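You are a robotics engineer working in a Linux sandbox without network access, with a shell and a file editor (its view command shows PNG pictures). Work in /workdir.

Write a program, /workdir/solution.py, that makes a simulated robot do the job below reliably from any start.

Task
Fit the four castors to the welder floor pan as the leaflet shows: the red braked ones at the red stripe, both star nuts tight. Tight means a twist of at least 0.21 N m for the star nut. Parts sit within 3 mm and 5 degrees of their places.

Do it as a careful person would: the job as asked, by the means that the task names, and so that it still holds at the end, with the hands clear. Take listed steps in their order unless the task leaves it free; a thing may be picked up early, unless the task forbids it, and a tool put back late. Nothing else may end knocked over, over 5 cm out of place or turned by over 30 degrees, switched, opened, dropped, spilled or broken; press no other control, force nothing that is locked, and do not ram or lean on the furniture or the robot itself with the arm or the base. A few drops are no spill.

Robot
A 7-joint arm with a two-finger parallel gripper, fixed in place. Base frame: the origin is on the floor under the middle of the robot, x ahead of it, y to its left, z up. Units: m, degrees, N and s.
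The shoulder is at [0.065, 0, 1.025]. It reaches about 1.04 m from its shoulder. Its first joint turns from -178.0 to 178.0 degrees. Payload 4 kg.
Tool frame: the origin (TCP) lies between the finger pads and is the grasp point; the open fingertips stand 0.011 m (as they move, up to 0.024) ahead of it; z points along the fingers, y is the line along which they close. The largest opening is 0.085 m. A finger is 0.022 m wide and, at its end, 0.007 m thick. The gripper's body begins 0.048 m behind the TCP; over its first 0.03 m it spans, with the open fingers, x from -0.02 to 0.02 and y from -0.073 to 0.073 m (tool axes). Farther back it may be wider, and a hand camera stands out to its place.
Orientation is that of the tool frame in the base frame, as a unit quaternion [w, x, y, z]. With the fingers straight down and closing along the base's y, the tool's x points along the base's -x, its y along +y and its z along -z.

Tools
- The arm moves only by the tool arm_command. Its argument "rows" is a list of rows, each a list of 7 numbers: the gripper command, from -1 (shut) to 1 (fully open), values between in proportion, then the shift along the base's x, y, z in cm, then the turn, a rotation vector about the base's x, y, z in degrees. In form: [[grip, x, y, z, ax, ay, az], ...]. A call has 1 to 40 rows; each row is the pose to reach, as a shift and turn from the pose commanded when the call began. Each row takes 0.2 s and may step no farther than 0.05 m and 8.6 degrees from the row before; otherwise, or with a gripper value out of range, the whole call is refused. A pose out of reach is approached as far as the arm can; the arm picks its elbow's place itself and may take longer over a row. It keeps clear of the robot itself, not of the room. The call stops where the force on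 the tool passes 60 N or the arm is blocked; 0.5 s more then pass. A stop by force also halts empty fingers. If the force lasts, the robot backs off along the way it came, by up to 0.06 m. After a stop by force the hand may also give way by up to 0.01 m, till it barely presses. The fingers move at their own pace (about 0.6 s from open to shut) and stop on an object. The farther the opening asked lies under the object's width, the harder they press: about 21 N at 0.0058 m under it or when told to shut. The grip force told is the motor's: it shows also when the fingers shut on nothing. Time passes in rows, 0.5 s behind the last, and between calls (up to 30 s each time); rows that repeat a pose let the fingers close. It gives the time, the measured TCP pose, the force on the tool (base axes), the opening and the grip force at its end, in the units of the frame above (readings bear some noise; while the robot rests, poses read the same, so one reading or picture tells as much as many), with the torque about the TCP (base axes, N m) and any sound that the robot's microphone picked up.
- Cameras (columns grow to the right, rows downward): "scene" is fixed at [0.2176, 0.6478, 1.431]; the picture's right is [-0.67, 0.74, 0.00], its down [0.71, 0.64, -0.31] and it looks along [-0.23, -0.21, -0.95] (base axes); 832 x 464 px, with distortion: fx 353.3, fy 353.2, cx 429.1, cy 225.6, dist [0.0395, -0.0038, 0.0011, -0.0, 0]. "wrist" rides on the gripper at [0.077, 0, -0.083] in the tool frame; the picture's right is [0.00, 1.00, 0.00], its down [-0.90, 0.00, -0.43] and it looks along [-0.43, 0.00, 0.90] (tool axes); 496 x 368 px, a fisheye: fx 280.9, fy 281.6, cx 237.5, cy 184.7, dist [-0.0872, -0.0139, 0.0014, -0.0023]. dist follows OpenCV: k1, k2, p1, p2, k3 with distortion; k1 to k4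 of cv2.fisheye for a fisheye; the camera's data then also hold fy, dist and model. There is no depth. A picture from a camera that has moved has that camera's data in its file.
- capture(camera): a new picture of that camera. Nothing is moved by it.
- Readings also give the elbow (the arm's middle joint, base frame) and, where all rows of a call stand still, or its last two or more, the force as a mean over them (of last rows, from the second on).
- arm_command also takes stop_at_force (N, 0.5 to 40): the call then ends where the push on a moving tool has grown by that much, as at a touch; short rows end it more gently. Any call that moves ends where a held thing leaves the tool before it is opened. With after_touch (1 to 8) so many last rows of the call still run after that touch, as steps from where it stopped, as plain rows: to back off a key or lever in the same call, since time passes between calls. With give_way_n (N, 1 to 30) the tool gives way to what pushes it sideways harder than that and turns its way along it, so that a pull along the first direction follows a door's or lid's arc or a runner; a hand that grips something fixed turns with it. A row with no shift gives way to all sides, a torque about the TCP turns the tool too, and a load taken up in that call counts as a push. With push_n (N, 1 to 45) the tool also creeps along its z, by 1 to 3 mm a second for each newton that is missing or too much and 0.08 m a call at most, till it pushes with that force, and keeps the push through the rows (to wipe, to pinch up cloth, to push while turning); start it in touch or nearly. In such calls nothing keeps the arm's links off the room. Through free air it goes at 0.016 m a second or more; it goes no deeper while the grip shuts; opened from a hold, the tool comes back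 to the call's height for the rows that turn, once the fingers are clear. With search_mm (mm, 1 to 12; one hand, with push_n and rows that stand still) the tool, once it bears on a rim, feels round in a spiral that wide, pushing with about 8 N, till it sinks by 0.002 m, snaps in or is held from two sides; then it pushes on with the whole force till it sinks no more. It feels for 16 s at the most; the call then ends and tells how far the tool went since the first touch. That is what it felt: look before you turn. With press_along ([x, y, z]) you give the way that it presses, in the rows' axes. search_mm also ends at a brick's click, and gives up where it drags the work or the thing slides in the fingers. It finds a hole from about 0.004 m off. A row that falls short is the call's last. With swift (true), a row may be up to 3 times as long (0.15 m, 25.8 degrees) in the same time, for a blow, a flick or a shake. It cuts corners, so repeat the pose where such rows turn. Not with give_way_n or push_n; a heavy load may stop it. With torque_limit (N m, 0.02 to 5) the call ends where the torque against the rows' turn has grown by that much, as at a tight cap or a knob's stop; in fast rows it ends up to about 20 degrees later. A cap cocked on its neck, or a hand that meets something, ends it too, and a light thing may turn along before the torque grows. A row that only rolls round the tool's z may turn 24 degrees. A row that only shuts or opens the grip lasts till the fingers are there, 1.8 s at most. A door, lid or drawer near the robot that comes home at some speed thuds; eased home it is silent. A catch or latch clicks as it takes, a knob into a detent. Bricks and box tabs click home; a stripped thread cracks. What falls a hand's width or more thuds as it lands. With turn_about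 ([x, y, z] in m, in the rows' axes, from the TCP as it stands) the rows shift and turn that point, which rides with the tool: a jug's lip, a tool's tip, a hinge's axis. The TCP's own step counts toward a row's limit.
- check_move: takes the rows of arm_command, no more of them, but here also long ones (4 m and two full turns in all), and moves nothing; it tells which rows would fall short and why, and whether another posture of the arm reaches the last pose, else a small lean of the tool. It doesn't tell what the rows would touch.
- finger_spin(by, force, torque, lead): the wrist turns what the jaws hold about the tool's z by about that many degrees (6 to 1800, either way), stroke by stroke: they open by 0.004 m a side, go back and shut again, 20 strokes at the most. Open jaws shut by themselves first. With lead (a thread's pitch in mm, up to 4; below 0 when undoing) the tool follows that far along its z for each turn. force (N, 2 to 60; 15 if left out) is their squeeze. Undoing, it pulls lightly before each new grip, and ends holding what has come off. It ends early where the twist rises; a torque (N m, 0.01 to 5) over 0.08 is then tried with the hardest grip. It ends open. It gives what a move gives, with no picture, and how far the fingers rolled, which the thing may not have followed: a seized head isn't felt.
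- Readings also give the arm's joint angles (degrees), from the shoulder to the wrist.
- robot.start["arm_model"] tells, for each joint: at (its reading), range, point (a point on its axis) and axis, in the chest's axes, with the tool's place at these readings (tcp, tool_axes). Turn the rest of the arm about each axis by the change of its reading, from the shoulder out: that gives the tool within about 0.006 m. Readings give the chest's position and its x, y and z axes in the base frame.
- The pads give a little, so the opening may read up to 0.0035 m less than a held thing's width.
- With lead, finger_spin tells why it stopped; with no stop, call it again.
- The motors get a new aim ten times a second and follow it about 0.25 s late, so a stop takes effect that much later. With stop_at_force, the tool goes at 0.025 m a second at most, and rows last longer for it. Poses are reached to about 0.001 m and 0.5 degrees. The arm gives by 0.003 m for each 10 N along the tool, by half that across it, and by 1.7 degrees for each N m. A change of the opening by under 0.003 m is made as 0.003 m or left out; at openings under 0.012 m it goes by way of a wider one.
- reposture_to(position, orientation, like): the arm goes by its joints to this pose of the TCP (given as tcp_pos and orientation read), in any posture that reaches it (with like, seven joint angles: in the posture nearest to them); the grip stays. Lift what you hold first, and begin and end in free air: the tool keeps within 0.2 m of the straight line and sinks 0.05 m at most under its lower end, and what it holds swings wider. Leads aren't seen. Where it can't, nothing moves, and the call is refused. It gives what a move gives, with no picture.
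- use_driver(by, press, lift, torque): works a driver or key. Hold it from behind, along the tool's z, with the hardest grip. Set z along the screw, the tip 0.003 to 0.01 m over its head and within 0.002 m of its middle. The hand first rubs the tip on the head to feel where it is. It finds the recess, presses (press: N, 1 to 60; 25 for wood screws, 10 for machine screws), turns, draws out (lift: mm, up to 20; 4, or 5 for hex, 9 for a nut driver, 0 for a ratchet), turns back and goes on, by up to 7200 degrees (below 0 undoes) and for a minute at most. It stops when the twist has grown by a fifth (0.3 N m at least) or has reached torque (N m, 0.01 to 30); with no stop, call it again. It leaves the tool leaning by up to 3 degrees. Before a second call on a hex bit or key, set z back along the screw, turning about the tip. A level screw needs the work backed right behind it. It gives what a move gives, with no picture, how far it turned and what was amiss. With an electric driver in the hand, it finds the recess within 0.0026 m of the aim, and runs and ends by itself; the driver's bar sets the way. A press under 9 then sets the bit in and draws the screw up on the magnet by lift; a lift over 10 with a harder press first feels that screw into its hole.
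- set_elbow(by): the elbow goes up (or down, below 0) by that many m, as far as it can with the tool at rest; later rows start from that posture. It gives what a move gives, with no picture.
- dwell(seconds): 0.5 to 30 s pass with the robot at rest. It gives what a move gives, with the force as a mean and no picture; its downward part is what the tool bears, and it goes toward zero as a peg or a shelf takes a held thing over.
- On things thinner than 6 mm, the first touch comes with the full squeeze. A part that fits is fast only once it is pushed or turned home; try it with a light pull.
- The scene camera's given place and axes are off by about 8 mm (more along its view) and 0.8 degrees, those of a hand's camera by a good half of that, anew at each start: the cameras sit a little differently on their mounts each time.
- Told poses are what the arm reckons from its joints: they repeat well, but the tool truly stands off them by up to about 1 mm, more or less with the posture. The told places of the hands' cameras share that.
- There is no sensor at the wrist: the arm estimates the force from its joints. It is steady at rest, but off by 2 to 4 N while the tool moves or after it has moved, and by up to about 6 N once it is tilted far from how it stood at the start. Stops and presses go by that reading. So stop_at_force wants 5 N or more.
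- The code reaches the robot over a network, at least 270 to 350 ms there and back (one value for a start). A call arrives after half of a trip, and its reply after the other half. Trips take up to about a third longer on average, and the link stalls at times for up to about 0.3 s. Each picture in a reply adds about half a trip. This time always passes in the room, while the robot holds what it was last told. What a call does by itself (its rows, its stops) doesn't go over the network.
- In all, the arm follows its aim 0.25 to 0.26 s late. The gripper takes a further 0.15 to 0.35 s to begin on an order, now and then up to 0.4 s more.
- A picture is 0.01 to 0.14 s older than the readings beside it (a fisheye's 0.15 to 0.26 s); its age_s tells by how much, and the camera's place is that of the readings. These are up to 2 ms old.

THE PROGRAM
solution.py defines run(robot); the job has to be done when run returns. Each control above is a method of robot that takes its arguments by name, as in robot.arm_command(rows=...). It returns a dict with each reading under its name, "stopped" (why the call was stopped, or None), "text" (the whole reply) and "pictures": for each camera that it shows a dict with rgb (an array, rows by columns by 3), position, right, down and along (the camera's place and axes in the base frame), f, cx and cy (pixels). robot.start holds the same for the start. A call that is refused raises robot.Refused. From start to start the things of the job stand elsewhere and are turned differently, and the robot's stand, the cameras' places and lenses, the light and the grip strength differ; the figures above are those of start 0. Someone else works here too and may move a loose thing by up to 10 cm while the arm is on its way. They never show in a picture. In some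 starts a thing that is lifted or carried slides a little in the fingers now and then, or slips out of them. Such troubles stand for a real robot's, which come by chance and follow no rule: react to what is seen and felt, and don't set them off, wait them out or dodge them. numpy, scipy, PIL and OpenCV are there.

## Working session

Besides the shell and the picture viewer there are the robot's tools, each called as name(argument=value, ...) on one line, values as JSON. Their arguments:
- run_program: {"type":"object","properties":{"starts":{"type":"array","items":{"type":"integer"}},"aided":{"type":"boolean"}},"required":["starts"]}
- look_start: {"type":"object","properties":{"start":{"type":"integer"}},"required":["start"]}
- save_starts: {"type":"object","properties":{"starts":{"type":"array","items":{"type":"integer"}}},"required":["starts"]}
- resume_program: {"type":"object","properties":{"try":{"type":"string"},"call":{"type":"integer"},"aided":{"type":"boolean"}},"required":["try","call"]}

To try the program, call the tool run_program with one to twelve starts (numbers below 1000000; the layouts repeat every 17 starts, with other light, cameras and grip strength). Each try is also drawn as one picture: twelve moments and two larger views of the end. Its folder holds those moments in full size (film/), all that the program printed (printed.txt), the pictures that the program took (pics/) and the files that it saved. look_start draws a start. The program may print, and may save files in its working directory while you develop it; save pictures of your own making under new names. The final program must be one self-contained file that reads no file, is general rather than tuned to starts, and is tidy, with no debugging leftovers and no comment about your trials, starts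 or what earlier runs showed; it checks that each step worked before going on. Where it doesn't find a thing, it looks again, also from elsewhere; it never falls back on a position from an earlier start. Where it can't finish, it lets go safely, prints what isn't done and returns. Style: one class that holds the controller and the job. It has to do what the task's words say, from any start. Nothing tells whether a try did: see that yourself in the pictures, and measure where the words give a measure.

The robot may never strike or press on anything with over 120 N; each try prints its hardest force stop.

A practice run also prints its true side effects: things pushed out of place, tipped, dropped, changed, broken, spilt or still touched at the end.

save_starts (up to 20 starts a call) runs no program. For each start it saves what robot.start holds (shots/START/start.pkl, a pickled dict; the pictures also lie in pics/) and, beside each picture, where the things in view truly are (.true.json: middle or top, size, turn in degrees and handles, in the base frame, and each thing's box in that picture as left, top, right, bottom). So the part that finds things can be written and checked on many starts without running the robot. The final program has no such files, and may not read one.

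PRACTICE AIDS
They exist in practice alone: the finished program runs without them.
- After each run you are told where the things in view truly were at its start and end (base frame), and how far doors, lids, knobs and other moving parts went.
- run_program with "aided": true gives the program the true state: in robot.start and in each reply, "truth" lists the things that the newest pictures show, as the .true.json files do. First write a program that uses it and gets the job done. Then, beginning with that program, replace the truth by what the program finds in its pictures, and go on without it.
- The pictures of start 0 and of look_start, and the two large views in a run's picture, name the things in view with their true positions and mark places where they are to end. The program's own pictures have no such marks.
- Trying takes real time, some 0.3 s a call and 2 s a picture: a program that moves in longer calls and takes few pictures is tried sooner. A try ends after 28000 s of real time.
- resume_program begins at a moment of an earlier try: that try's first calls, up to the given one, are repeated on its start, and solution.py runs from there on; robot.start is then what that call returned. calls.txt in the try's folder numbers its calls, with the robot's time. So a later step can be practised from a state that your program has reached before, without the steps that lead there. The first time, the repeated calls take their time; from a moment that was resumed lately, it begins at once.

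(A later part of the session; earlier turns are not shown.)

run_program(starts=[60,61,62,63,64,65,66,67,68,69,70,71], aided=true)

```text
start 60: the program ran to its end; ended at 2336 s after 1065 calls; force stops 0; side effects: none; picture: runs/028_start60/film.png
truly, at the start (base frame, m): welder floor pan middle [0.415, 0.612, 0.756], turned -53.0 degrees; braked castor middle [0.46, 0.349, 0.732], turned -17.0 degrees; braked castor middle [0.211, 0.704, 0.732], turned 137.0 degrees; clamp bar middle [0.078, 0.683, 0.739], turned 81.0 degrees; wide washer middle [0.245, 0.483, 0.746], turned -61.0 degrees; plain castor middle [0.226, 0.808, 0.732], turned -53.0 degrees; plain castor middle [0.666, 0.46, 0.732], turned 49.0 degrees; clamp bar middle [0.587, 0.416, 0.739], turned 25.0 degrees; wide washer middle [0.273, 0.432, 0.746], turned -61.0 degrees; star nut middle [0.212, 0.606, 0.736], turned -143.0 degrees; star nut middle [0.354, 0.407, 0.736], turned -23.0 degrees; washer rest middle [0.259, 0.458, 0.737], turned -61.0 degrees; braked castor wheel middle [0.201, 0.714, 0.771], turned to -0.0 degrees (shut 0.0, open 360.0); braked castor fork middle [0.207, 0.707, 0.752], turned to 0.0 degrees (shut 0.0, open 360.0); braked castor pedal middle [0.186, 0.727, 0.742], turned to -0.0 degrees (shut 0.0, open 24.0); brass outlet guide middle [0.052, 0.77, 0.746], turned 45.0 degrees
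truly, at the end (base frame, m): welder floor pan middle [0.418, 0.613, 0.756], turned -52.0 degrees; braked castor middle [0.31, 0.644, 0.752], turned -142.0 degrees; braked castor middle [0.415, 0.724, 0.752], turned 38.0 degrees; clamp bar middle [0.363, 0.684, 0.76], turned -50.0 degrees; plain castor middle [0.525, 0.582, 0.752], turned 38.0 degrees; plain castor middle [0.421, 0.501, 0.752], turned -142.0 degrees; clamp bar middle [0.473, 0.542, 0.76], turned -51.0 degrees; star nut middle [0.473, 0.541, 0.778], turned -161.0 degrees; star nut middle [0.363, 0.684, 0.778], turned -44.0 degrees; braked castor wheel middle [0.299, 0.635, 0.791], turned to -1.0 degrees (shut 0.0, open 360.0); braked castor fork middle [0.306, 0.641, 0.772], turned to 0.1 degrees (shut 0.0, open 360.0); braked castor wheel middle [0.425, 0.733, 0.791], turned to -0.9 degrees (shut 0.0, open 360.0); braked castor pedal middle [0.283, 0.623, 0.762], turned to -0.0 degrees (shut 0.0, open 24.0); braked castor fork middle [0.418, 0.727, 0.772], turned to 1.2 degrees (shut 0.0, open 360.0); plain castor wheel middle [0.41, 0.493, 0.791], turned to -11.0 degrees (shut 0.0, open 360.0); plain castor fork middle [0.417, 0.498, 0.772], turned to 0.3 degrees (shut 0.0, open 360.0)
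truly, parts that move: braked castor wheel turns from 0 (shut) to 360 (open) degrees: -0 at the start, -0.5 to 0.4 on the way, -0.5 at the end; braked castor fork turns from 0 (shut) to 360 (open) degrees: 0 at the start, -0.1 to 1.2 on the way, 1.1 at the end; braked castor pedal turns from 0 (shut) to 24 (open) degrees: -0 at the start, -0 to -0 on the way, -0 at the end; braked castor wheel turns from 0 (shut) to 360 (open) degrees: -0 at the start, -0 to -0 on the way, -0 at the end; braked castor fork turns from 0 (shut) to 360 (open) degrees: 0 at the start, 0 to 0 on the way, 0 at the end; braked castor wheel turns from 0 (shut) to 360 (open) degrees: -0 at the start, -0 to -0 on the way, -0 at the end; braked castor fork turns from 0 (shut) to 360 (open) degrees: 0 at the start, 0 to 0 on the way, 0 at the end; plain castor wheel turns from 0 (shut) to 360 (open) degrees: -0 at the start, -11 to 22.6 on the way, -11 at the end
SETBACK 253 the plain castor does not sit in its place | SETBACK 527 the plain castor is not where it was | SETBACK 607 the plain castor is not where it was | DONE

start 61: the program ran to its end; ended at 1246 s after 593 calls; force stops 0; side effects: none; picture: runs/028_start61/film.png
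truly, at the start (base frame, m): welder floor pan middle [0.4, 0.513, 0.756], turned -45.0 degrees; braked castor middle [0.45, 0.306, 0.732], turned 45.0 degrees; braked castor middle [0.135, 0.685, 0.732], turned -41.0 degrees; clamp bar middle [0.211, 0.586, 0.739], turned -73.0 degrees; wide washer middle [0.297, 0.323, 0.746], turned -42.0 degrees; plain castor middle [0.282, 0.78, 0.732], turned 105.0 degrees; plain castor middle [0.59, 0.417, 0.732], turned 145.0 degrees; clamp bar middle [0.477, 0.186, 0.739], turned 30.0 degrees; wide washer middle [0.34, 0.284, 0.746], turned -42.0 degrees; star nut middle [0.221, 0.331, 0.736], turned -85.0 degrees; star nut middle [0.267, 0.381, 0.736], turned 89.0 degrees; braked castor wheel middle [0.46, 0.316, 0.771], turned to -0.0 degrees (shut 0.0, open 360.0); braked castor fork middle [0.453, 0.31, 0.752], turned to 0.0 degrees (shut 0.0, open 360.0); braked castor pedal middle [0.474, 0.33, 0.742], turned to -0.0 degrees (shut 0.0, open 24.0); washer rest middle [0.318, 0.304, 0.737], turned -42.0 degrees; plain castor wheel middle [0.578, 0.425, 0.771], turned to -0.0 degrees (shut 0.0, open 360.0)
truly, at the end (base frame, m): welder floor pan middle [0.401, 0.512, 0.756], turned -45.0 degrees; braked castor middle [0.384, 0.622, 0.752], turned 45.0 degrees; braked castor middle [0.291, 0.53, 0.752], turned -135.0 degrees; clamp bar middle [0.338, 0.576, 0.76], turned -44.0 degrees; plain castor middle [0.511, 0.495, 0.752], turned 45.0 degrees; plain castor middle [0.418, 0.402, 0.752], turned -135.0 degrees; clamp bar middle [0.464, 0.448, 0.76], turned 136.0 degrees; star nut middle [0.465, 0.449, 0.778], turned -99.0 degrees; star nut middle [0.338, 0.576, 0.778], turned 77.0 degrees; plain castor wheel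 middle [0.408, 0.393, 0.791], turned to -1.2 degrees (shut 0.0, open 360.0); plain castor wheel middle [0.521, 0.505, 0.791], turned to -0.6 degrees (shut 0.0, open 360.0); plain castor fork middle [0.414, 0.399, 0.772], turned to 0.4 degrees (shut 0.0, open 360.0); plain castor fork middle [0.515, 0.499, 0.772], turned to -1.5 degrees (shut 0.0, open 360.0); braked castor wheel middle [0.281, 0.52, 0.791], turned to 0.1 degrees (shut 0.0, open 360.0); braked castor wheel middle [0.394, 0.632, 0.791], turned to -1.4 degrees (shut 0.0, open 360.0); braked castor fork middle [0.287, 0.526, 0.772], turned to 1.3 degrees (shut 0.0, open 360.0)
truly, parts that move: braked castor wheel turns from 0 (shut) to 360 (open) degrees: -0 at the start, -0.4 to 0.2 on the way, 0.1 at the end; braked castor fork turns from 0 (shut) to 360 (open) degrees: 0 at the start, 0 to 1.6 on the way, 1.3 at the end; braked castor pedal turns from 0 (shut) to 24 (open) degrees: -0 at the start, -0 to -0 on the way, -0 at the end; plain castor wheel turns from 0 (shut) to 360 (open) degrees: -0 at the start, -0.8 to 0.1 on the way, -0.8 at the end; plain castor fork turns from 0 (shut) to 360 (open) degrees: 0 at the start, -1.5 to 0.2 on the way, 0.2 at the end; braked castor wheel turns from 0 (shut) to 360 (open) degrees: -0.1 at the start, -0.1 to -0.1 on the way, -0.1 at the end; braked castor wheel turns from 0 (shut) to 360 (open) degrees: -0 at the start, -0 to -0 on the way, -0 at the end; braked castor wheel turns from 0 (shut) to 360 (open) degrees: -0.1 at the start, -0.1 to -0.1 on the way, -0.1 at the end
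SETBACK 479 the star nut is not where it was | DONE

start 62: the program ran to its end; ended at 3078 s after 1326 calls; force stops 0; side effects: none; picture: runs/028_start62/film.png
truly, at the start (base frame, m): welder floor pan middle [0.353, 0.523, 0.756], turned -144.0 degrees; braked castor middle [0.504, 0.402, 0.732], turned 16.0 degrees; braked castor middle [0.099, 0.597, 0.732], turned -177.0 degrees; clamp bar middle [0.088, 0.446, 0.739], turned 50.0 degrees; wide washer middle [0.225, 0.358, 0.746], turned -44.0 degrees; plain castor middle [0.239, 0.739, 0.732], turned 178.0 degrees; plain castor middle [0.573, 0.507, 0.732], turned 24.0 degrees; clamp bar middle [0.566, 0.271, 0.739], turned 156.0 degrees; wide washer middle [0.267, 0.318, 0.746], turned -44.0 degrees; star nut middle [0.138, 0.381, 0.736], turned 165.0 degrees; star nut middle [0.431, 0.303, 0.736], turned 100.0 degrees; washer rest middle [0.246, 0.338, 0.737], turned -44.0 degrees; braked castor wheel middle [0.085, 0.596, 0.771], turned to -0.0 degrees (shut 0.0, open 360.0); braked castor fork middle [0.094, 0.597, 0.752], turned to 0.0 degrees (shut 0.0, open 360.0); braked castor pedal middle [0.064, 0.595, 0.742], turned to -0.0 degrees (shut 0.0, open 24.0); braked castor wheel middle [0.517, 0.406, 0.771], turned to -0.0 degrees (shut 0.0, open 360.0)
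truly, at the end (base frame, m): welder floor pan middle [0.387, 0.55, 0.756], turned -144.0 degrees; braked castor middle [0.422, 0.656, 0.752], turned 126.0 degrees; braked castor middle [0.498, 0.548, 0.752], turned -55.0 degrees; clamp bar middle [0.46, 0.602, 0.76], turned 35.0 degrees; plain castor middle [0.276, 0.551, 0.752], turned 126.0 degrees; plain castor middle [0.352, 0.444, 0.752], turned -54.0 degrees; clamp bar middle [0.314, 0.497, 0.76], turned -143.0 degrees; star nut middle [0.46, 0.602, 0.778], turned 101.0 degrees; star nut middle [0.314, 0.497, 0.778], turned 84.0 degrees; braked castor wheel middle [0.507, 0.537, 0.791], turned to 0.0 degrees (shut 0.0, open 360.0); braked castor fork middle [0.501, 0.544, 0.772], turned to 1.0 degrees (shut 0.0, open 360.0); braked castor wheel middle [0.414, 0.668, 0.791], turned to -0.1 degrees (shut 0.0, open 360.0); plain castor wheel middle [0.361, 0.433, 0.791], turned to -1.1 degrees (shut 0.0, open 360.0); braked castor pedal middle [0.519, 0.52, 0.762], turned to -0.0 degrees (shut 0.0, open 24.0); braked castor fork middle [0.419, 0.66, 0.772], turned to -2.7 degrees (shut 0.0, open 360.0); plain castor fork middle [0.355, 0.44, 0.772], turned to 3.3 degrees (shut 0.0, open 360.0)
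truly, parts that move: braked castor wheel turns from 0 (shut) to 360 (open) degrees: -0 at the start, -0 to -0 on the way, -0 at the end; braked castor fork turns from 0 (shut) to 360 (open) degrees: 0 at the start, -1.5 to 1 on the way, 1 at the end; braked castor pedal turns from 0 (shut) to 24 (open) degrees: -0 at the start, -0 to -0 on the way, -0 at the end; braked castor wheel turns from 0 (shut) to 360 (open) degrees: -0 at the start, -0 to -0 on the way, -0 at the end; plain castor wheel turns from 0 (shut) to 360 (open) degrees: -0 at the start, -1.6 to 94.6 on the way, -1.1 at the end; braked castor wheel turns from 0 (shut) to 360 (open) degrees: -0 at the start, -0 to 0.5 on the way, 0.2 at the end; plain castor fork turns from 0 (shut) to 360 (open) degrees: 0 at the start, -10.4 to 9.4 on the way, 3.3 at the end; braked castor fork turns from 0 (shut) to 360 (open) degrees: 0 at the start, 0 to 0 on the way, 0 at the end
SETBACK 218 the plain castor is not where it was | SETBACK 297 the plain castor is not where it was | SETBACK 694 the plain castor is not where it was | SETBACK 779 the plain castor is not where it was | SETBACK 1739 the arm did not get through (stopped in row 7:  | SETBACK 2634 the arm did not get

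start 63: the program ran to its end; ended at 1234 s after 576 calls; force stops 0; side effects: none; picture: runs/028_start63/film.png
truly, at the start (base frame, m): welder floor pan middle [0.379, 0.41, 0.756], turned -39.0 degrees; braked castor middle [0.438, 0.185, 0.732], turned 179.0 degrees; braked castor middle [0.118, 0.446, 0.732], turned -50.0 degrees; clamp bar middle [0.042, 0.509, 0.739], turned -8.0 degrees; wide washer middle [0.191, 0.364, 0.746], turned -35.0 degrees; plain castor middle [0.145, 0.585, 0.732], turned -106.0 degrees; plain castor middle [0.582, 0.306, 0.732], turned 6.0 degrees; clamp bar middle [0.452, 0.062, 0.739], turned -91.0 degrees; wide washer middle [0.239, 0.33, 0.746], turned -35.0 degrees; star nut middle [0.107, 0.347, 0.736], turned -130.0 degrees; star nut middle [0.312, 0.211, 0.736], turned -161.0 degrees; braked castor wheel middle [0.127, 0.435, 0.771], turned to -0.0 degrees (shut 0.0, open 360.0); braked castor fork middle [0.122, 0.442, 0.752], turned to 0.0 degrees (shut 0.0, open 360.0); braked castor pedal middle [0.14, 0.42, 0.742], turned to -0.0 degrees (shut 0.0, open 24.0); plain castor wheel middle [0.141, 0.572, 0.771], turned to -0.0 degrees (shut 0.0, open 360.0); washer rest middle [0.215, 0.347, 0.737], turned -35.0 degrees
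truly, at the end (base frame, m): welder floor pan middle [0.382, 0.41, 0.756], turned -39.0 degrees; braked castor middle [0.354, 0.518, 0.752], turned 51.0 degrees; braked castor middle [0.271, 0.415, 0.752], turned -129.0 degrees; clamp bar middle [0.313, 0.467, 0.76], turned -38.0 degrees; plain castor middle [0.41, 0.302, 0.752], turned -129.0 degrees; plain castor middle [0.494, 0.404, 0.752], turned 51.0 degrees; clamp bar middle [0.452, 0.353, 0.76], turned -38.0 degrees; star nut middle [0.452, 0.353, 0.778], turned 146.0 degrees; star nut middle [0.313, 0.467, 0.778], turned -141.0 degrees; plain castor wheel middle [0.401, 0.291, 0.791], turned to -2.2 degrees (shut 0.0, open 360.0); plain castor wheel middle [0.503, 0.415, 0.791], turned to -0.2 degrees (shut 0.0, open 360.0); plain castor fork middle [0.407, 0.298, 0.772], turned to -0.2 degrees (shut 0.0, open 360.0); plain castor fork middle [0.497, 0.408, 0.772], turned to 0.1 degrees (shut 0.0, open 360.0); braked castor wheel middle [0.262, 0.405, 0.791], turned to -0.1 degrees (shut 0.0, open 360.0); braked castor wheel middle [0.363, 0.529, 0.791], turned to -1.1 degrees (shut 0.0, open 360.0); braked castor fork middle [0.268, 0.412, 0.772], turned to -1.1 degrees (shut 0.0, open 360.0)
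truly, parts that move: braked castor wheel turns from 0 (shut) to 360 (open) degrees: -0 at the start, -0.9 to -0 on the way, -0.1 at the end; braked castor fork turns from 0 (shut) to 360 (open) degrees: 0 at the start, -1.5 to 0 on the way, -1.1 at the end; braked castor pedal turns from 0 (shut) to 24 (open) degrees: -0 at the start, -0 to -0 on the way, -0 at the end; plain castor wheel turns from 0 (shut) to 360 (open) degrees: -0 at the start, -0 to 0.1 on the way, 0 at the end; braked castor wheel turns from 0 (shut) to 360 (open) degrees: -0 at the start, -0 to -0 on the way, -0 at the end; braked castor wheel turns from 0 (shut) to 360 (open) degrees: -0 at the start, -0 to -0 on the way, -0 at the end; plain castor fork turns from 0 (shut) to 360 (open) degrees: 0 at the start, -0.4 to 0.1 on the way, -0.4 at the end; braked castor wheel turns from 0 (shut) to 360 (open) degrees: -0.1 at the start, -0.1 to -0.1 on the way, -0.1 at the end
DONE

start 64: the program ran to its end; ended at 1287 s after 625 calls; force stops 0; side effects: none; picture: runs/028_start64/film.png
truly, at the start (base frame, m): welder floor pan middle [0.399, 0.557, 0.756], turned -48.0 degrees; braked castor middle [0.519, 0.277, 0.732], turned -17.0 degrees; braked castor middle [0.188, 0.602, 0.732], turned 142.0 degrees; clamp bar middle [0.083, 0.63, 0.739], turned -155.0 degrees; wide washer middle [0.236, 0.427, 0.746], turned -37.0 degrees; plain castor middle [0.234, 0.717, 0.732], turned -23.0 degrees; plain castor middle [0.669, 0.506, 0.732], turned -23.0 degrees; clamp bar middle [0.429, 0.19, 0.739], turned 81.0 degrees; wide washer middle [0.282, 0.392, 0.746], turned -37.0 degrees; star nut middle [0.158, 0.49, 0.736], turned -52.0 degrees; star nut middle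 [0.426, 0.344, 0.736], turned -155.0 degrees; braked castor wheel middle [0.532, 0.273, 0.771], turned to -0.0 degrees (shut 0.0, open 360.0); braked castor fork middle [0.523, 0.276, 0.752], turned to 0.0 degrees (shut 0.0, open 360.0); washer rest middle [0.259, 0.409, 0.737], turned -37.0 degrees; plain castor wheel middle [0.682, 0.5, 0.771], turned to -0.0 degrees (shut 0.0, open 360.0); plain castor fork middle [0.673, 0.504, 0.752], turned to 0.0 degrees (shut 0.0, open 360.0)
truly, at the end (base frame, m): welder floor pan middle [0.397, 0.564, 0.756], turned -49.0 degrees; braked castor middle [0.387, 0.675, 0.752], turned 41.0 degrees; braked castor middle [0.289, 0.588, 0.752], turned -139.0 degrees; clamp bar middle [0.338, 0.631, 0.761], turned 134.0 degrees; wide washer middle [0.456, 0.496, 0.77], turned 25.0 degrees; plain castor middle [0.407, 0.453, 0.752], turned -139.0 degrees; plain castor middle [0.506, 0.54, 0.752], turned 41.0 degrees; clamp bar middle [0.458, 0.496, 0.761], turned 132.0 degrees; wide washer middle [0.282, 0.392, 0.746], turned -37.0 degrees; star nut middle [0.158, 0.49, 0.736], turned -52.0 degrees; star nut middle [0.426, 0.344, 0.736], turned -155.0 degrees; braked castor wheel middle [0.278, 0.578, 0.791], turned to -0.1 degrees (shut 0.0, open 360.0); braked castor fork middle [0.285, 0.584, 0.772], turned to -0.1 degrees (shut 0.0, open 360.0); braked castor pedal middle [0.263, 0.565, 0.762], turned to -0.0 degrees (shut 0.0, open 24.0); washer rest middle [0.259, 0.409, 0.737], turned -37.0 degrees; braked castor wheel middle [0.398, 0.684, 0.791], turned to -0.2 degrees (shut 0.0, open 360.0)
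truly, parts that move: braked castor wheel turns from 0 (shut) to 360 (open) degrees: -0 at the start, -0.2 to 0.1 on the way, -0.1 at the end; braked castor fork turns from 0 (shut) to 360 (open) degrees: 0 at the start, -0.9 to 0.7 on the way, -0.1 at the end; plain castor wheel turns from 0 (shut) to 360 (open) degrees: -0 at the start, -4 to 20.4 on the way, -4 at the end; plain castor fork turns from 0 (shut) to 360 (open) degrees: 0 at the start, -0.8 to 1.6 on the way, -0.8 at the end; braked castor wheel turns from 0 (shut) to 360 (open) degrees: -0 at the start, -0 to -0 on the way, -0 at the end; braked castor fork turns from 0 (shut) to 360 (open) degrees: 0 at the start, 0 to 0 on the way, 0 at the end; braked castor wheel turns from 0 (shut) to 360 (open) degrees: -0 at the start, -0 to -0 on the way, -0 at the end; braked castor fork turns from 0 (shut) to 360 (open) degrees: 0 at the start, 0 to 0 on the way, 0 at the end
SETBACK 440 the plain castor is not where it was | SETBACK 712 no clamp bar was found | SETBACK 871 no washer can be reached | SETBACK 901 no washer can be reached | SETBACK 939 no washer can be reached | SETBACK 976 no washer can be reached | SETBACK 1012 no washer can be reached | SETBACK 1050 no

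start 65: the program ran to its end; ended at 1387 s after 627 calls; force stops 0; side effects: none; picture: runs/028_start65/film.png
truly, at the start (base frame, m): welder floor pan middle [0.318, 0.459, 0.756], turned 47.0 degrees; braked castor middle [0.381, 0.278, 0.732], turned -49.0 degrees; braked castor middle [0.099, 0.533, 0.732], turned -77.0 degrees; clamp bar middle [0.175, 0.702, 0.739], turned 59.0 degrees; wide washer middle [0.203, 0.317, 0.746], turned -49.0 degrees; plain castor middle [0.176, 0.59, 0.732], turned 29.0 degrees; plain castor middle [0.498, 0.203, 0.732], turned 21.0 degrees; clamp bar middle [0.507, 0.338, 0.739], turned 140.0 degrees; wide washer middle [0.241, 0.273, 0.746], turned -49.0 degrees; star nut middle [0.131, 0.391, 0.736], turned 145.0 degrees; star nut middle [0.303, 0.23, 0.736], turned 77.0 degrees; braked castor wheel middle [0.39, 0.267, 0.771], turned to -0.0 degrees (shut 0.0, open 360.0); braked castor fork middle [0.384, 0.274, 0.752], turned to 0.0 degrees (shut 0.0, open 360.0); washer rest middle [0.222, 0.295, 0.737], turned -49.0 degrees; plain castor wheel middle [0.188, 0.597, 0.771], turned to -0.0 degrees (shut 0.0, open 360.0); plain castor wheel middle [0.511, 0.208, 0.771], turned to -0.0 degrees (shut 0.0, open 360.0)
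truly, at the end (base frame, m): welder floor pan middle [0.323, 0.465, 0.756], turned 47.0 degrees; braked castor middle [0.213, 0.444, 0.752], turned 137.0 degrees; braked castor middle [0.31, 0.354, 0.752], turned -43.0 degrees; clamp bar middle [0.385, 0.53, 0.76], turned 49.0 degrees; plain castor middle [0.433, 0.485, 0.752], turned -43.0 degrees; plain castor middle [0.336, 0.576, 0.752], turned 137.0 degrees; clamp bar middle [0.262, 0.399, 0.76], turned -132.0 degrees; star nut middle [0.385, 0.53, 0.778], turned 85.0 degrees; star nut middle [0.262, 0.399, 0.778], turned 60.0 degrees; plain castor wheel middle [0.443, 0.475, 0.791], turned to 0.2 degrees (shut 0.0, open 360.0); plain castor wheel middle [0.326, 0.585, 0.791], turned to 0.1 degrees (shut 0.0, open 360.0); plain castor fork middle [0.437, 0.481, 0.772], turned to -0.7 degrees (shut 0.0, open 360.0); plain castor fork middle [0.333, 0.579, 0.772], turned to -1.3 degrees (shut 0.0, open 360.0); braked castor wheel middle [0.32, 0.345, 0.791], turned to -0.3 degrees (shut 0.0, open 360.0); braked castor wheel middle [0.204, 0.454, 0.791], turned to -0.2 degrees (shut 0.0, open 360.0); castor base leaflet middle [0.561, 0.675, 0.863], turned -45.0 degrees
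truly, parts that move: braked castor wheel turns from 0 (shut) to 360 (open) degrees: -0 at the start, -0.3 to -0 on the way, -0.3 at the end; braked castor fork turns from 0 (shut) to 360 (open) degrees: 0 at the start, -2.8 to 1.9 on the way, -2.8 at the end; plain castor wheel turns from 0 (shut) to 360 (open) degrees: -0 at the start, -0 to -0 on the way, 0 at the end; plain castor wheel turns from 0 (shut) to 360 (open) degrees: -0 at the start, -0 to -0 on the way, -0 at the end; plain castor wheel turns from 0 (shut) to 360 (open) degrees: -0 at the start, -0 to 0.2 on the way, 0.2 at the end; plain castor fork turns from 0 (shut) to 360 (open) degrees: 0 at the start, -0.9 to 0.4 on the way, -0.7 at the end; braked castor pedal turns from 0 (shut) to 24 (open) degrees: -0 at the start, -0 to -0 on the way, -0 at the end; braked castor wheel turns from 0 (shut) to 360 (open) degrees: -0 at the start, -0.1 to -0 on the way, -0.1 at the end
DONE

start 66: the program ran to its end; ended at 1912 s after 866 calls; force stops 0; side effects: none; picture: runs/028_start66/film.png
truly, at the start (base frame, m): welder floor pan middle [0.354, 0.534, 0.756], turned -46.0 degrees; braked castor middle [0.489, 0.307, 0.732], turned 21.0 degrees; braked castor middle [0.206, 0.771, 0.732], turned 153.0 degrees; clamp bar middle [0.103, 0.621, 0.739], turned -80.0 degrees; wide washer middle [0.243, 0.403, 0.746], turned -62.0 degrees; plain castor middle [0.29, 0.814, 0.732], turned 140.0 degrees; plain castor middle [0.535, 0.416, 0.732], turned -168.0 degrees; clamp bar middle [0.456, 0.233, 0.739], turned 41.0 degrees; wide washer middle [0.27, 0.352, 0.746], turned -62.0 degrees; star nut middle [0.101, 0.501, 0.736], turned -123.0 degrees; star nut middle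 [0.363, 0.282, 0.736], turned -27.0 degrees; braked castor wheel middle [0.502, 0.312, 0.771], turned to -0.0 degrees (shut 0.0, open 360.0); braked castor fork middle [0.494, 0.309, 0.752], turned to 0.0 degrees (shut 0.0, open 360.0); braked castor pedal middle [0.521, 0.319, 0.742], turned to -0.0 degrees (shut 0.0, open 24.0); plain castor wheel middle [0.521, 0.413, 0.771], turned to -0.0 degrees (shut 0.0, open 360.0); plain castor fork middle [0.53, 0.415, 0.752], turned to 0.0 degrees (shut 0.0, open 360.0)
truly, at the end (base frame, m): welder floor pan middle [0.355, 0.535, 0.756], turned -46.0 degrees; braked castor middle [0.34, 0.645, 0.752], turned 44.0 degrees; braked castor middle [0.245, 0.554, 0.752], turned -136.0 degrees; clamp bar middle [0.293, 0.6, 0.76], turned -45.0 degrees; plain castor middle [0.465, 0.515, 0.752], turned 43.0 degrees; plain castor middle [0.369, 0.424, 0.752], turned -136.0 degrees; clamp bar middle [0.417, 0.469, 0.76], turned 135.0 degrees; star nut middle [0.292, 0.599, 0.778], turned -133.0 degrees; star nut middle [0.417, 0.47, 0.778], turned -39.0 degrees; plain castor wheel middle [0.359, 0.415, 0.791], turned to -1.6 degrees (shut 0.0, open 360.0); plain castor wheel middle [0.475, 0.525, 0.791], turned to -1.5 degrees (shut 0.0, open 360.0); plain castor fork middle [0.366, 0.421, 0.772], turned to 0.3 degrees (shut 0.0, open 360.0); plain castor fork middle [0.468, 0.519, 0.772], turned to -0.5 degrees (shut 0.0, open 360.0); braked castor wheel middle [0.235, 0.544, 0.791], turned to -0.0 degrees (shut 0.0, open 360.0); braked castor wheel middle [0.35, 0.655, 0.791], turned to -0.8 degrees (shut 0.0, open 360.0); braked castor fork middle [0.242, 0.55, 0.772], turned to 1.1 degrees (shut 0.0, open 360.0)
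truly, parts that move: braked castor wheel turns from 0 (shut) to 360 (open) degrees: -0 at the start, -0.9 to 16.1 on the way, -0 at the end; braked castor fork turns from 0 (shut) to 360 (open) degrees: 0 at the start, -0.2 to 1.3 on the way, 1.1 at the end; braked castor pedal turns from 0 (shut) to 24 (open) degrees: -0 at the start, -0 to -0 on the way, -0 at the end; plain castor wheel turns from 0 (shut) to 360 (open) degrees: -0 at the start, -0.7 to 21.4 on the way, -0.6 at the end; plain castor fork turns from 0 (shut) to 360 (open) degrees: 0 at the start, -0.5 to 29.6 on the way, -0.3 at the end; braked castor fork turns from 0 (shut) to 360 (open) degrees: 0 at the start, 0 to 0 on the way, 0 at the end; braked castor fork turns from 0 (shut) to 360 (open) degrees: 0.3 at the start, 0.3 to 0.3 on the way, 0.3 at the end; braked castor fork turns from 0 (shut) to 360 (open) degrees: 0 at the start, 0 to 0 on the way, 0 at the end
SETBACK 385 the plain castor does not sit in its place | SETBACK 908 no washer can be reached | SETBACK 944 no washer can be reached | SETBACK 982 no washer can be reached | SETBACK 1014 no washer can be reached | SETBACK 1047 no washer can be reached | DONE

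start 67: the program ran to its end; ended at 1227 s after 636 calls; force stops 0; side effects: none; picture: runs/028_start67/film.png
truly, at the start (base frame, m): welder floor pan middle [0.404, 0.449, 0.756], turned 43.0 degrees; braked castor middle [0.432, 0.25, 0.732], turned 164.0 degrees; braked castor middle [0.215, 0.597, 0.732], turned -118.0 degrees; clamp bar middle [0.053, 0.538, 0.739], turned 64.0 degrees; wide washer middle [0.168, 0.411, 0.746], turned -31.0 degrees; plain castor middle [0.257, 0.732, 0.732], turned -131.0 degrees; plain castor middle [0.609, 0.363, 0.732], turned -164.0 degrees; clamp bar middle [0.497, 0.164, 0.739], turned -75.0 degrees; wide washer middle [0.218, 0.382, 0.746], turned -31.0 degrees; star nut middle [0.082, 0.419, 0.736], turned 68.0 degrees; star nut middle [0.285, 0.169, 0.736], turned -149.0 degrees; washer rest middle [0.193, 0.397, 0.737], turned -31.0 degrees; braked castor wheel middle [0.208, 0.585, 0.771], turned to -0.0 degrees (shut 0.0, open 360.0); braked castor pedal middle [0.199, 0.567, 0.742], turned to -0.0 degrees (shut 0.0, open 24.0); braked castor fork middle [0.212, 0.593, 0.752], turned to 0.0 degrees (shut 0.0, open 360.0); braked castor wheel middle [0.418, 0.253, 0.771], turned to -0.0 degrees (shut 0.0, open 360.0)
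truly, at the end (base frame, m): welder floor pan middle [0.404, 0.449, 0.756], turned 43.0 degrees; braked castor middle [0.294, 0.435, 0.752], turned 133.0 degrees; braked castor middle [0.384, 0.339, 0.752], turned -47.0 degrees; clamp bar middle [0.339, 0.387, 0.761], turned 45.0 degrees; wide washer middle [0.333, 0.416, 0.756], turned 163.0 degrees; plain castor middle [0.424, 0.559, 0.752], turned 134.0 degrees; plain castor middle [0.515, 0.463, 0.752], turned -47.0 degrees; clamp bar middle [0.469, 0.511, 0.761], turned -135.0 degrees; wide washer middle [0.364, 0.388, 0.755], turned -155.0 degrees; star nut middle [0.082, 0.419, 0.736], turned 68.0 degrees; star nut middle [0.285, 0.169, 0.736], turned -149.0 degrees; braked castor wheel middle [0.284, 0.445, 0.791], turned to -0.0 degrees (shut 0.0, open 360.0); braked castor fork middle [0.29, 0.438, 0.772], turned to 0.0 degrees (shut 0.0, open 360.0); braked castor pedal middle [0.27, 0.46, 0.762], turned to -0.0 degrees (shut 0.0, open 24.0); washer rest middle [0.193, 0.397, 0.737], turned -31.0 degrees; plain castor wheel middle [0.414, 0.569, 0.791], turned to 0.1 degrees (shut 0.0, open 360.0)
truly, parts that move: braked castor wheel turns from 0 (shut) to 360 (open) degrees: -0 at the start, -0 to -0 on the way, -0 at the end; braked castor pedal turns from 0 (shut) to 24 (open) degrees: -0 at the start, -0 to -0 on the way, -0 at the end; braked castor fork turns from 0 (shut) to 360 (open) degrees: 0 at the start, -0.5 to 0.1 on the way, 0 at the end; braked castor wheel turns from 0 (shut) to 360 (open) degrees: -0 at the start, -0 to -0 on the way, -0 at the end; braked castor wheel turns from 0 (shut) to 360 (open) degrees: -0 at the start, -0 to -0 on the way, -0 at the end; plain castor wheel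 turns from 0 (shut) to 360 (open) degrees: -0 at the start, -0.1 to 0.1 on the way, 0.1 at the end; plain castor fork turns from 0 (shut) to 360 (open) degrees: 0 at the start, -0.6 to 0.4 on the way, -0.6 at the end; braked castor wheel turns from 0 (shut) to 360 (open) degrees: -0 at the start, -0 to -0 on the way, -0 at the end
SETBACK 445 the clamp bar does not sit in its place | SETBACK 730 the washer left the fingers | SETBACK 801 the washer left the fingers | SETBACK 831 no washer can be reached | SETBACK 873 no washer can be reached | SETBACK 912 no washer can be reached | SETBACK 951 no washer can be reached | SETBAC

start 68: the program ran to its end; ended at 1979 s after 883 calls; force stops 0; side effects: none; picture: runs/028_start68/film.png
truly, at the start (base frame, m): welder floor pan middle [0.388, 0.551, 0.756], turned -45.0 degrees; braked castor middle [0.461, 0.359, 0.732], turned 81.0 degrees; braked castor middle [0.162, 0.685, 0.732], turned 103.0 degrees; clamp bar middle [0.06, 0.649, 0.739], turned 19.0 degrees; wide washer middle [0.267, 0.418, 0.746], turned -42.0 degrees; plain castor middle [0.255, 0.704, 0.732], turned -146.0 degrees; plain castor middle [0.578, 0.386, 0.732], turned -19.0 degrees; clamp bar middle [0.382, 0.256, 0.739], turned -171.0 degrees; wide washer middle [0.311, 0.38, 0.746], turned -42.0 degrees; star nut middle [0.12, 0.563, 0.736], turned 61.0 degrees; star nut middle [0.271, 0.324, 0.736], turned -121.0 degrees; braked castor wheel middle [0.159, 0.699, 0.771], turned to -0.0 degrees (shut 0.0, open 360.0); washer rest middle [0.289, 0.399, 0.737], turned -42.0 degrees; braked castor fork middle [0.161, 0.69, 0.752], turned to 0.0 degrees (shut 0.0, open 360.0); plain castor wheel middle [0.243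, 0.696, 0.771], turned to -0.0 degrees (shut 0.0, open 360.0); braked castor pedal middle [0.154, 0.719, 0.742], turned to -0.0 degrees (shut 0.0, open 24.0)
truly, at the end (base frame, m): welder floor pan middle [0.391, 0.551, 0.756], turned -46.0 degrees; braked castor middle [0.375, 0.662, 0.752], turned 44.0 degrees; braked castor middle [0.281, 0.57, 0.752], turned -135.0 degrees; clamp bar middle [0.454, 0.488, 0.76], turned -45.0 degrees; plain castor middle [0.502, 0.533, 0.752], turned 44.0 degrees; plain castor middle [0.407, 0.441, 0.752], turned -136.0 degrees; clamp bar middle [0.328, 0.616, 0.76], turned 137.0 degrees; star nut middle [0.454, 0.487, 0.778], turned 9.0 degrees; star nut middle [0.328, 0.616, 0.778], turned -112.0 degrees; braked castor wheel middle [0.271, 0.56, 0.791], turned to -0.6 degrees (shut 0.0, open 360.0); braked castor wheel middle [0.385, 0.671, 0.791], turned to -1.3 degrees (shut 0.0, open 360.0); braked castor fork middle [0.277, 0.566, 0.772], turned to -1.0 degrees (shut 0.0, open 360.0); braked castor fork middle [0.379, 0.665, 0.772], turned to -0.1 degrees (shut 0.0, open 360.0); braked castor pedal middle [0.256, 0.546, 0.762], turned to -0.0 degrees (shut 0.0, open 24.0); braked castor pedal middle [0.4, 0.686, 0.762], turned to -0.0 degrees (shut 0.0, open 24.0); plain castor wheel middle [0.397, 0.432, 0.791], turned to -2.3 degrees (shut 0.0, open 360.0)
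truly, parts that move: braked castor wheel turns from 0 (shut) to 360 (open) degrees: -0 at the start, -0.6 to 17.8 on the way, -0.5 at the end; braked castor fork turns from 0 (shut) to 360 (open) degrees: 0 at the start, -1.5 to 0 on the way, -0.5 at the end; plain castor wheel turns from 0 (shut) to 360 (open) degrees: -0 at the start, -2.3 to 25.5 on the way, -2.3 at the end; braked castor pedal turns from 0 (shut) to 24 (open) degrees: -0 at the start, -0 to -0 on the way, -0 at the end; plain castor fork turns from 0 (shut) to 360 (open) degrees: 0 at the start, -1.1 to 0.5 on the way, -0.1 at the end; braked castor fork turns from 0 (shut) to 360 (open) degrees: -0.1 at the start, -0.1 to -0.1 on the way, -0.1 at the end; braked castor fork turns from 0 (shut) to 360 (open) degrees: -0.9 at the start, -0.9 to -0.9 on the way, -0.9 at the end; braked castor fork turns from 0 (shut) to 360 (open) degrees: -0.1 at the start, -0.1 to -0.1 on the way, -0.1 at the end
SETBACK 236 the plain castor is not where it was | SETBACK 393 the plain castor is not where it was | SETBACK 962 no washer can be reached | SETBACK 991 no washer can be reached | SETBACK 1029 no washer can be reached | SETBACK 1070 no washer can be reached | SETBACK 1127 the washer is not where it

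start 69: the program ran to its end; ended at 1307 s after 588 calls; force stops 0; side effects: none; picture: runs/028_start69/film.png
truly, at the start (base frame, m): welder floor pan middle [0.311, 0.513, 0.756], turned -49.0 degrees; braked castor middle [0.438, 0.366, 0.732], turned -150.0 degrees; braked castor middle [0.068, 0.612, 0.732], turned -106.0 degrees; clamp bar middle [0.169, 0.707, 0.739], turned 52.0 degrees; wide washer middle [0.179, 0.387, 0.746], turned -36.0 degrees; plain castor middle [0.242, 0.741, 0.732], turned -124.0 degrees; plain castor middle [0.514, 0.407, 0.732], turned 20.0 degrees; clamp bar middle [0.441, 0.194, 0.739], turned 179.0 degrees; wide washer middle [0.225, 0.353, 0.746], turned -36.0 degrees; star nut middle [0.083, 0.443, 0.736], turned 51.0 degrees; star nut middle [0.388, 0.28, 0.736], turned -24.0 degrees; braked castor wheel middle [0.064, 0.599, 0.771], turned to -0.0 degrees (shut 0.0, open 360.0); braked castor pedal middle [0.058, 0.579, 0.742], turned to -0.0 degrees (shut 0.0, open 24.0); braked castor fork middle [0.066, 0.607, 0.752], turned to 0.0 degrees (shut 0.0, open 360.0); brass outlet guide middle [-0.019, 0.7, 0.746], turned 45.0 degrees; grooved feed roll middle [-0.078, 0.735, 0.736], turned -45.0 degrees
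truly, at the end (base frame, m): welder floor pan middle [0.318, 0.509, 0.756], turned -50.0 degrees; braked castor middle [0.209, 0.535, 0.752], turned -140.0 degrees; braked castor middle [0.31, 0.62, 0.752], turned 40.0 degrees; clamp bar middle [0.376, 0.441, 0.76], turned -48.0 degrees; plain castor middle [0.326, 0.398, 0.752], turned -140.0 degrees; plain castor middle [0.426, 0.483, 0.752], turned 40.0 degrees; clamp bar middle [0.26, 0.578, 0.76], turned 132.0 degrees; star nut middle [0.376, 0.441, 0.778], turned 59.0 degrees; star nut middle [0.259, 0.578, 0.778], turned -15.0 degrees; plain castor wheel middle [0.315, 0.389, 0.791], turned to -1.7 degrees (shut 0.0, open 360.0); plain castor wheel middle [0.437, 0.492, 0.791], turned to -0.1 degrees (shut 0.0, open 360.0); plain castor fork middle [0.322, 0.395, 0.772], turned to 1.1 degrees (shut 0.0, open 360.0); plain castor fork middle [0.43, 0.487, 0.772], turned to 0.1 degrees (shut 0.0, open 360.0); braked castor wheel middle [0.321, 0.629, 0.791], turned to 0.7 degrees (shut 0.0, open 360.0); braked castor wheel middle [0.198, 0.526, 0.791], turned to 2.3 degrees (shut 0.0, open 360.0); braked castor fork middle [0.314, 0.623, 0.772], turned to 0.6 degrees (shut 0.0, open 360.0)
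truly, parts that move: braked castor wheel turns from 0 (shut) to 360 (open) degrees: -0 at the start, -0 to 2.2 on the way, 0.7 at the end; braked castor pedal turns from 0 (shut) to 24 (open) degrees: -0 at the start, -0 to -0 on the way, -0 at the end; braked castor fork turns from 0 (shut) to 360 (open) degrees: 0 at the start, -1.1 to 1.2 on the way, 0.6 at the end; plain castor wheel turns from 0 (shut) to 360 (open) degrees: -0 at the start, -0.9 to 0.3 on the way, -0.9 at the end; plain castor fork turns from 0 (shut) to 360 (open) degrees: 0 at the start, -0.3 to 1 on the way, 1 at the end; braked castor wheel turns from 0 (shut) to 360 (open) degrees: -0 at the start, -0 to -0 on the way, -0 at the end; braked castor wheel turns from 0 (shut) to 360 (open) degrees: -0 at the start, -0 to -0 on the way, -0 at the end; braked castor wheel turns from 0 (shut) to 360 (open) degrees: 0.6 at the start, 0.6 to 0.6 on the way, 0.6 at the end
DONE

start 70: the program ran to its end; ended at 1274 s after 586 calls; force stops 0; side effects: none; picture: runs/028_start70/film.png
truly, at the start (base frame, m): welder floor pan middle [0.326, 0.466, 0.756], turned -44.0 degrees; braked castor middle [0.379, 0.226, 0.732], turned 32.0 degrees; braked castor middle [0.17, 0.584, 0.732], turned -47.0 degrees; clamp bar middle [0.095, 0.744, 0.739], turned 142.0 degrees; wide washer middle [0.171, 0.421, 0.746], turned -43.0 degrees; plain castor middle [0.371, 0.678, 0.732], turned 115.0 degrees; plain castor middle [0.617, 0.365, 0.732], turned -133.0 degrees; clamp bar middle [0.456, 0.576, 0.739], turned -137.0 degrees; wide washer middle [0.213, 0.381, 0.746], turned -43.0 degrees; star nut middle [0.067, 0.482, 0.736], turned -167.0 degrees; star nut middle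 [0.29, 0.295, 0.736], turned -157.0 degrees; braked castor wheel middle [0.391, 0.234, 0.771], turned to -0.0 degrees (shut 0.0, open 360.0); braked castor fork middle [0.383, 0.229, 0.752], turned to 0.0 degrees (shut 0.0, open 360.0); braked castor pedal middle [0.408, 0.245, 0.742], turned to -0.0 degrees (shut 0.0, open 24.0); plain castor wheel middle [0.607, 0.355, 0.771], turned to -0.0 degrees (shut 0.0, open 360.0); plain castor fork middle [0.613, 0.361, 0.752], turned to 0.0 degrees (shut 0.0, open 360.0)
truly, at the end (base frame, m): welder floor pan middle [0.327, 0.466, 0.756], turned -44.0 degrees; braked castor middle [0.309, 0.576, 0.752], turned 46.0 degrees; braked castor middle [0.217, 0.482, 0.752], turned -134.0 degrees; clamp bar middle [0.391, 0.402, 0.76], turned 137.0 degrees; plain castor middle [0.438, 0.45, 0.752], turned 46.0 degrees; plain castor middle [0.346, 0.356, 0.752], turned -134.0 degrees; clamp bar middle [0.263, 0.529, 0.76], turned 137.0 degrees; star nut middle [0.263, 0.529, 0.778], turned -161.0 degrees; star nut middle [0.391, 0.403, 0.778], turned -144.0 degrees; plain castor wheel middle [0.336, 0.346, 0.791], turned to -1.0 degrees (shut 0.0, open 360.0); plain castor wheel middle [0.447, 0.461, 0.791], turned to -0.8 degrees (shut 0.0, open 360.0); plain castor fork middle [0.342, 0.352, 0.772], turned to 1.1 degrees (shut 0.0, open 360.0); plain castor fork middle [0.441, 0.454, 0.772], turned to 0.4 degrees (shut 0.0, open 360.0); braked castor wheel middle [0.207, 0.472, 0.791], turned to 0.3 degrees (shut 0.0, open 360.0); braked castor wheel middle [0.319, 0.586, 0.791], turned to -1.1 degrees (shut 0.0, open 360.0); braked castor fork middle [0.213, 0.478, 0.772], turned to 0.7 degrees (shut 0.0, open 360.0)
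truly, parts that move: braked castor wheel turns from 0 (shut) to 360 (open) degrees: -0 at the start, -0.6 to 0.3 on the way, 0.3 at the end; braked castor fork turns from 0 (shut) to 360 (open) degrees: 0 at the start, -0.3 to 0.9 on the way, 0.7 at the end; braked castor pedal turns from 0 (shut) to 24 (open) degrees: -0 at the start, -0 to -0 on the way, -0 at the end; plain castor wheel turns from 0 (shut) to 360 (open) degrees: -0 at the start, -0.8 to 0.1 on the way, -0.8 at the end; plain castor fork turns from 0 (shut) to 360 (open) degrees: 0 at the start, -0.5 to 1 on the way, 1 at the end; braked castor wheel turns from 0 (shut) to 360 (open) degrees: -0 at the start, -0 to -0 on the way, 0 at the end; braked castor wheel turns from 0 (shut) to 360 (open) degrees: -0 at the start, -0 to -0 on the way, -0 at the end; braked castor wheel turns from 0 (shut) to 360 (open) degrees: -0 at the start, -0.3 to -0 on the way, -0.2 at the end
DONE

start 71: the program ran to its end; ended at 998 s after 435 calls; force stops 0; side effects: none; picture: runs/028_start71/film.png
truly, at the start (base frame, m): welder floor pan middle [0.5, 0.562, 0.756], turned -71.0 degrees; braked castor middle [0.59, 0.35, 0.732], turned 117.0 degrees; braked castor middle [0.259, 0.683, 0.732], turned -141.0 degrees; clamp bar middle [0.167, 0.596, 0.739], turned 7.0 degrees; wide washer middle [0.276, 0.502, 0.746], turned -42.0 degrees; plain castor middle [0.339, 0.76, 0.732], turned 167.0 degrees; plain castor middle [0.66, 0.253, 0.732], turned 76.0 degrees; clamp bar middle [0.547, 0.211, 0.739], turned 27.0 degrees; wide washer middle [0.319, 0.463, 0.746], turned -42.0 degrees; star nut middle [0.37, 0.406, 0.736], turned -44.0 degrees; star nut middle [0.391,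 0.307, 0.736], turned -101.0 degrees; plain castor wheel middle [0.663, 0.267, 0.771], turned to -0.0 degrees (shut 0.0, open 360.0); plain castor fork middle [0.661, 0.258, 0.752], turned to 0.0 degrees (shut 0.0, open 360.0); braked castor wheel middle [0.584, 0.363, 0.771], turned to -0.0 degrees (shut 0.0, open 360.0); braked castor fork middle [0.588, 0.355, 0.752], turned to 0.0 degrees (shut 0.0, open 360.0)
truly, at the end (base frame, m): welder floor pan middle [0.5, 0.562, 0.756], turned -71.0 degrees; braked castor middle [0.59, 0.35, 0.732], turned 117.0 degrees; braked castor middle [0.259, 0.683, 0.732], turned -141.0 degrees; clamp bar middle [0.167, 0.596, 0.739], turned 7.0 degrees; wide washer middle [0.276, 0.502, 0.746], turned -42.0 degrees; plain castor middle [0.339, 0.76, 0.732], turned 167.0 degrees; plain castor middle [0.66, 0.253, 0.732], turned 76.0 degrees; clamp bar middle [0.547, 0.211, 0.739], turned 27.0 degrees; wide washer middle [0.319, 0.463, 0.746], turned -42.0 degrees; star nut middle [0.37, 0.406, 0.736], turned -44.0 degrees; star nut middle [0.391, 0.307, 0.736], turned -101.0 degrees; braked castor wheel middle [0.584, 0.363, 0.771], turned to -0.0 degrees (shut 0.0, open 360.0); braked castor fork middle [0.588, 0.355, 0.752], turned to 0.0 degrees (shut 0.0, open 360.0); braked castor pedal middle [0.574, 0.381, 0.742], turned to -0.0 degrees (shut 0.0, open 24.0); washer rest middle [0.297, 0.483, 0.737], turned -42.0 degrees; plain castor wheel middle [0.663, 0.267, 0.771], turned to -0.0 degrees (shut 0.0, open 360.0)
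truly, parts that move: plain castor wheel turns from 0 (shut) to 360 (open) degrees: -0 at the start, -0 to -0 on the way, -0 at the end; plain castor fork turns from 0 (shut) to 360 (open) degrees: 0 at the start, 0 to 0 on the way, 0 at the end; braked castor wheel turns from 0 (shut) to 360 (open) degrees: -0 at the start, -0 to -0 on the way, -0 at the end; braked castor fork turns from 0 (shut) to 360 (open) degrees: 0 at the start, 0 to 0 on the way, 0 at the end; braked castor pedal turns from 0 (shut) to 24 (open) degrees: -0 at the start, -0 to -0 on the way, -0 at the end
SETBACK 30 no braked castor can be reached | SETBACK 131 the arm did not get through (None) | SETBACK 206 the arm did not get through (None) | SETBACK 270 the arm did not get through (None) | SETBACK 336 the arm did not get through (None) | SETBACK 425 the arm did not get through (None) | SETBACK 44
```

resume_program(try="027_start50", call=319, aided=true)

```text
start 50: the program ran to its end; ended at 2363 s after 792 calls; force stops 0; side effects: none; picture: runs/029_start50/film.png
truly, at the start (base frame, m): welder floor pan middle [0.404, 0.449, 0.756], turned 43.0 degrees; braked castor middle [0.432, 0.25, 0.732], turned 164.0 degrees; braked castor middle [0.215, 0.597, 0.732], turned -118.0 degrees; clamp bar middle [0.053, 0.538, 0.739], turned 64.0 degrees; wide washer middle [0.168, 0.411, 0.746], turned -31.0 degrees; plain castor middle [0.257, 0.732, 0.732], turned -131.0 degrees; plain castor middle [0.609, 0.363, 0.732], turned -164.0 degrees; clamp bar middle [0.497, 0.164, 0.739], turned -75.0 degrees; wide washer middle [0.218, 0.382, 0.746], turned -31.0 degrees; star nut middle [0.082, 0.419, 0.736], turned 68.0 degrees; star nut middle [0.285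, 0.169, 0.736], turned -149.0 degrees; braked castor wheel middle [0.418, 0.253, 0.771], turned to -0.0 degrees (shut 0.0, open 360.0); braked castor fork middle [0.427, 0.251, 0.752], turned to 0.0 degrees (shut 0.0, open 360.0); braked castor pedal middle [0.399, 0.259, 0.742], turned to -0.0 degrees (shut 0.0, open 24.0); plain castor wheel middle [0.596, 0.359, 0.771], turned to -0.0 degrees (shut 0.0, open 360.0); plain castor fork middle [0.605, 0.361, 0.752], turned to 0.0 degrees (shut 0.0, open 360.0)
truly, at the end (base frame, m): welder floor pan middle [0.408, 0.452, 0.756], turned 43.0 degrees; braked castor middle [0.387, 0.343, 0.752], turned -47.0 degrees; braked castor middle [0.297, 0.438, 0.752], turned 134.0 degrees; clamp bar middle [0.342, 0.39, 0.76], turned 45.0 degrees; plain castor middle [0.427, 0.562, 0.752], turned 133.0 degrees; plain castor middle [0.518, 0.466, 0.752], turned -47.0 degrees; clamp bar middle [0.473, 0.514, 0.76], turned -135.0 degrees; star nut middle [0.473, 0.514, 0.778], turned -18.0 degrees; star nut middle [0.342, 0.39, 0.778], turned 95.0 degrees; plain castor wheel middle [0.527, 0.456, 0.791], turned to -1.8 degrees (shut 0.0, open 360.0); plain castor wheel middle [0.418, 0.572, 0.791], turned to -0.2 degrees (shut 0.0, open 360.0); plain castor fork middle [0.521, 0.462, 0.772], turned to 0.6 degrees (shut 0.0, open 360.0); plain castor fork middle [0.424, 0.565, 0.772], turned to -1.3 degrees (shut 0.0, open 360.0); castor base leaflet middle [0.547, 0.686, 0.863], turned -44.0 degrees; braked castor wheel middle [0.397, 0.333, 0.791], turned to -0.3 degrees (shut 0.0, open 360.0); braked castor wheel middle [0.287, 0.448, 0.791], turned to -82.3 degrees (shut 0.0, open 360.0)
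truly, parts that move: braked castor wheel turns from 0 (shut) to 360 (open) degrees: -0 at the start, -82.5 to 54.3 on the way, -82.5 at the end; braked castor fork turns from 0 (shut) to 360 (open) degrees: 0 at the start, -29.1 to 4.8 on the way, -0.6 at the end; braked castor pedal turns from 0 (shut) to 24 (open) degrees: -0 at the start, -0 to 10.1 on the way, -0 at the end; plain castor wheel turns from 0 (shut) to 360 (open) degrees: -0 at the start, -1.7 to -0 on the way, -0.2 at the end; plain castor fork turns from 0 (shut) to 360 (open) degrees: 0 at the start, -1.2 to 0.4 on the way, -1.2 at the end; braked castor wheel turns from 0 (shut) to 360 (open) degrees: -0 at the start, -0 to -0 on the way, -0 at the end; braked castor wheel turns from 0 (shut) to 360 (open) degrees: -0 at the start, -0 to -0 on the way, -0 at the end; braked castor wheel turns from 0 (shut) to 360 (open) degrees: -20.1 at the start, -20.1 to -20.1 on the way, -20.1 at the end
SETBACK 850 the arm did not get through (stopped in row 5: t | SETBACK 1305 no washer can be reached | SETBACK 1404 the fingers missed the star nut | SETBACK 1892 no star nut was found | SETBACK 1929 the star nut is not where it was | DONE
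```

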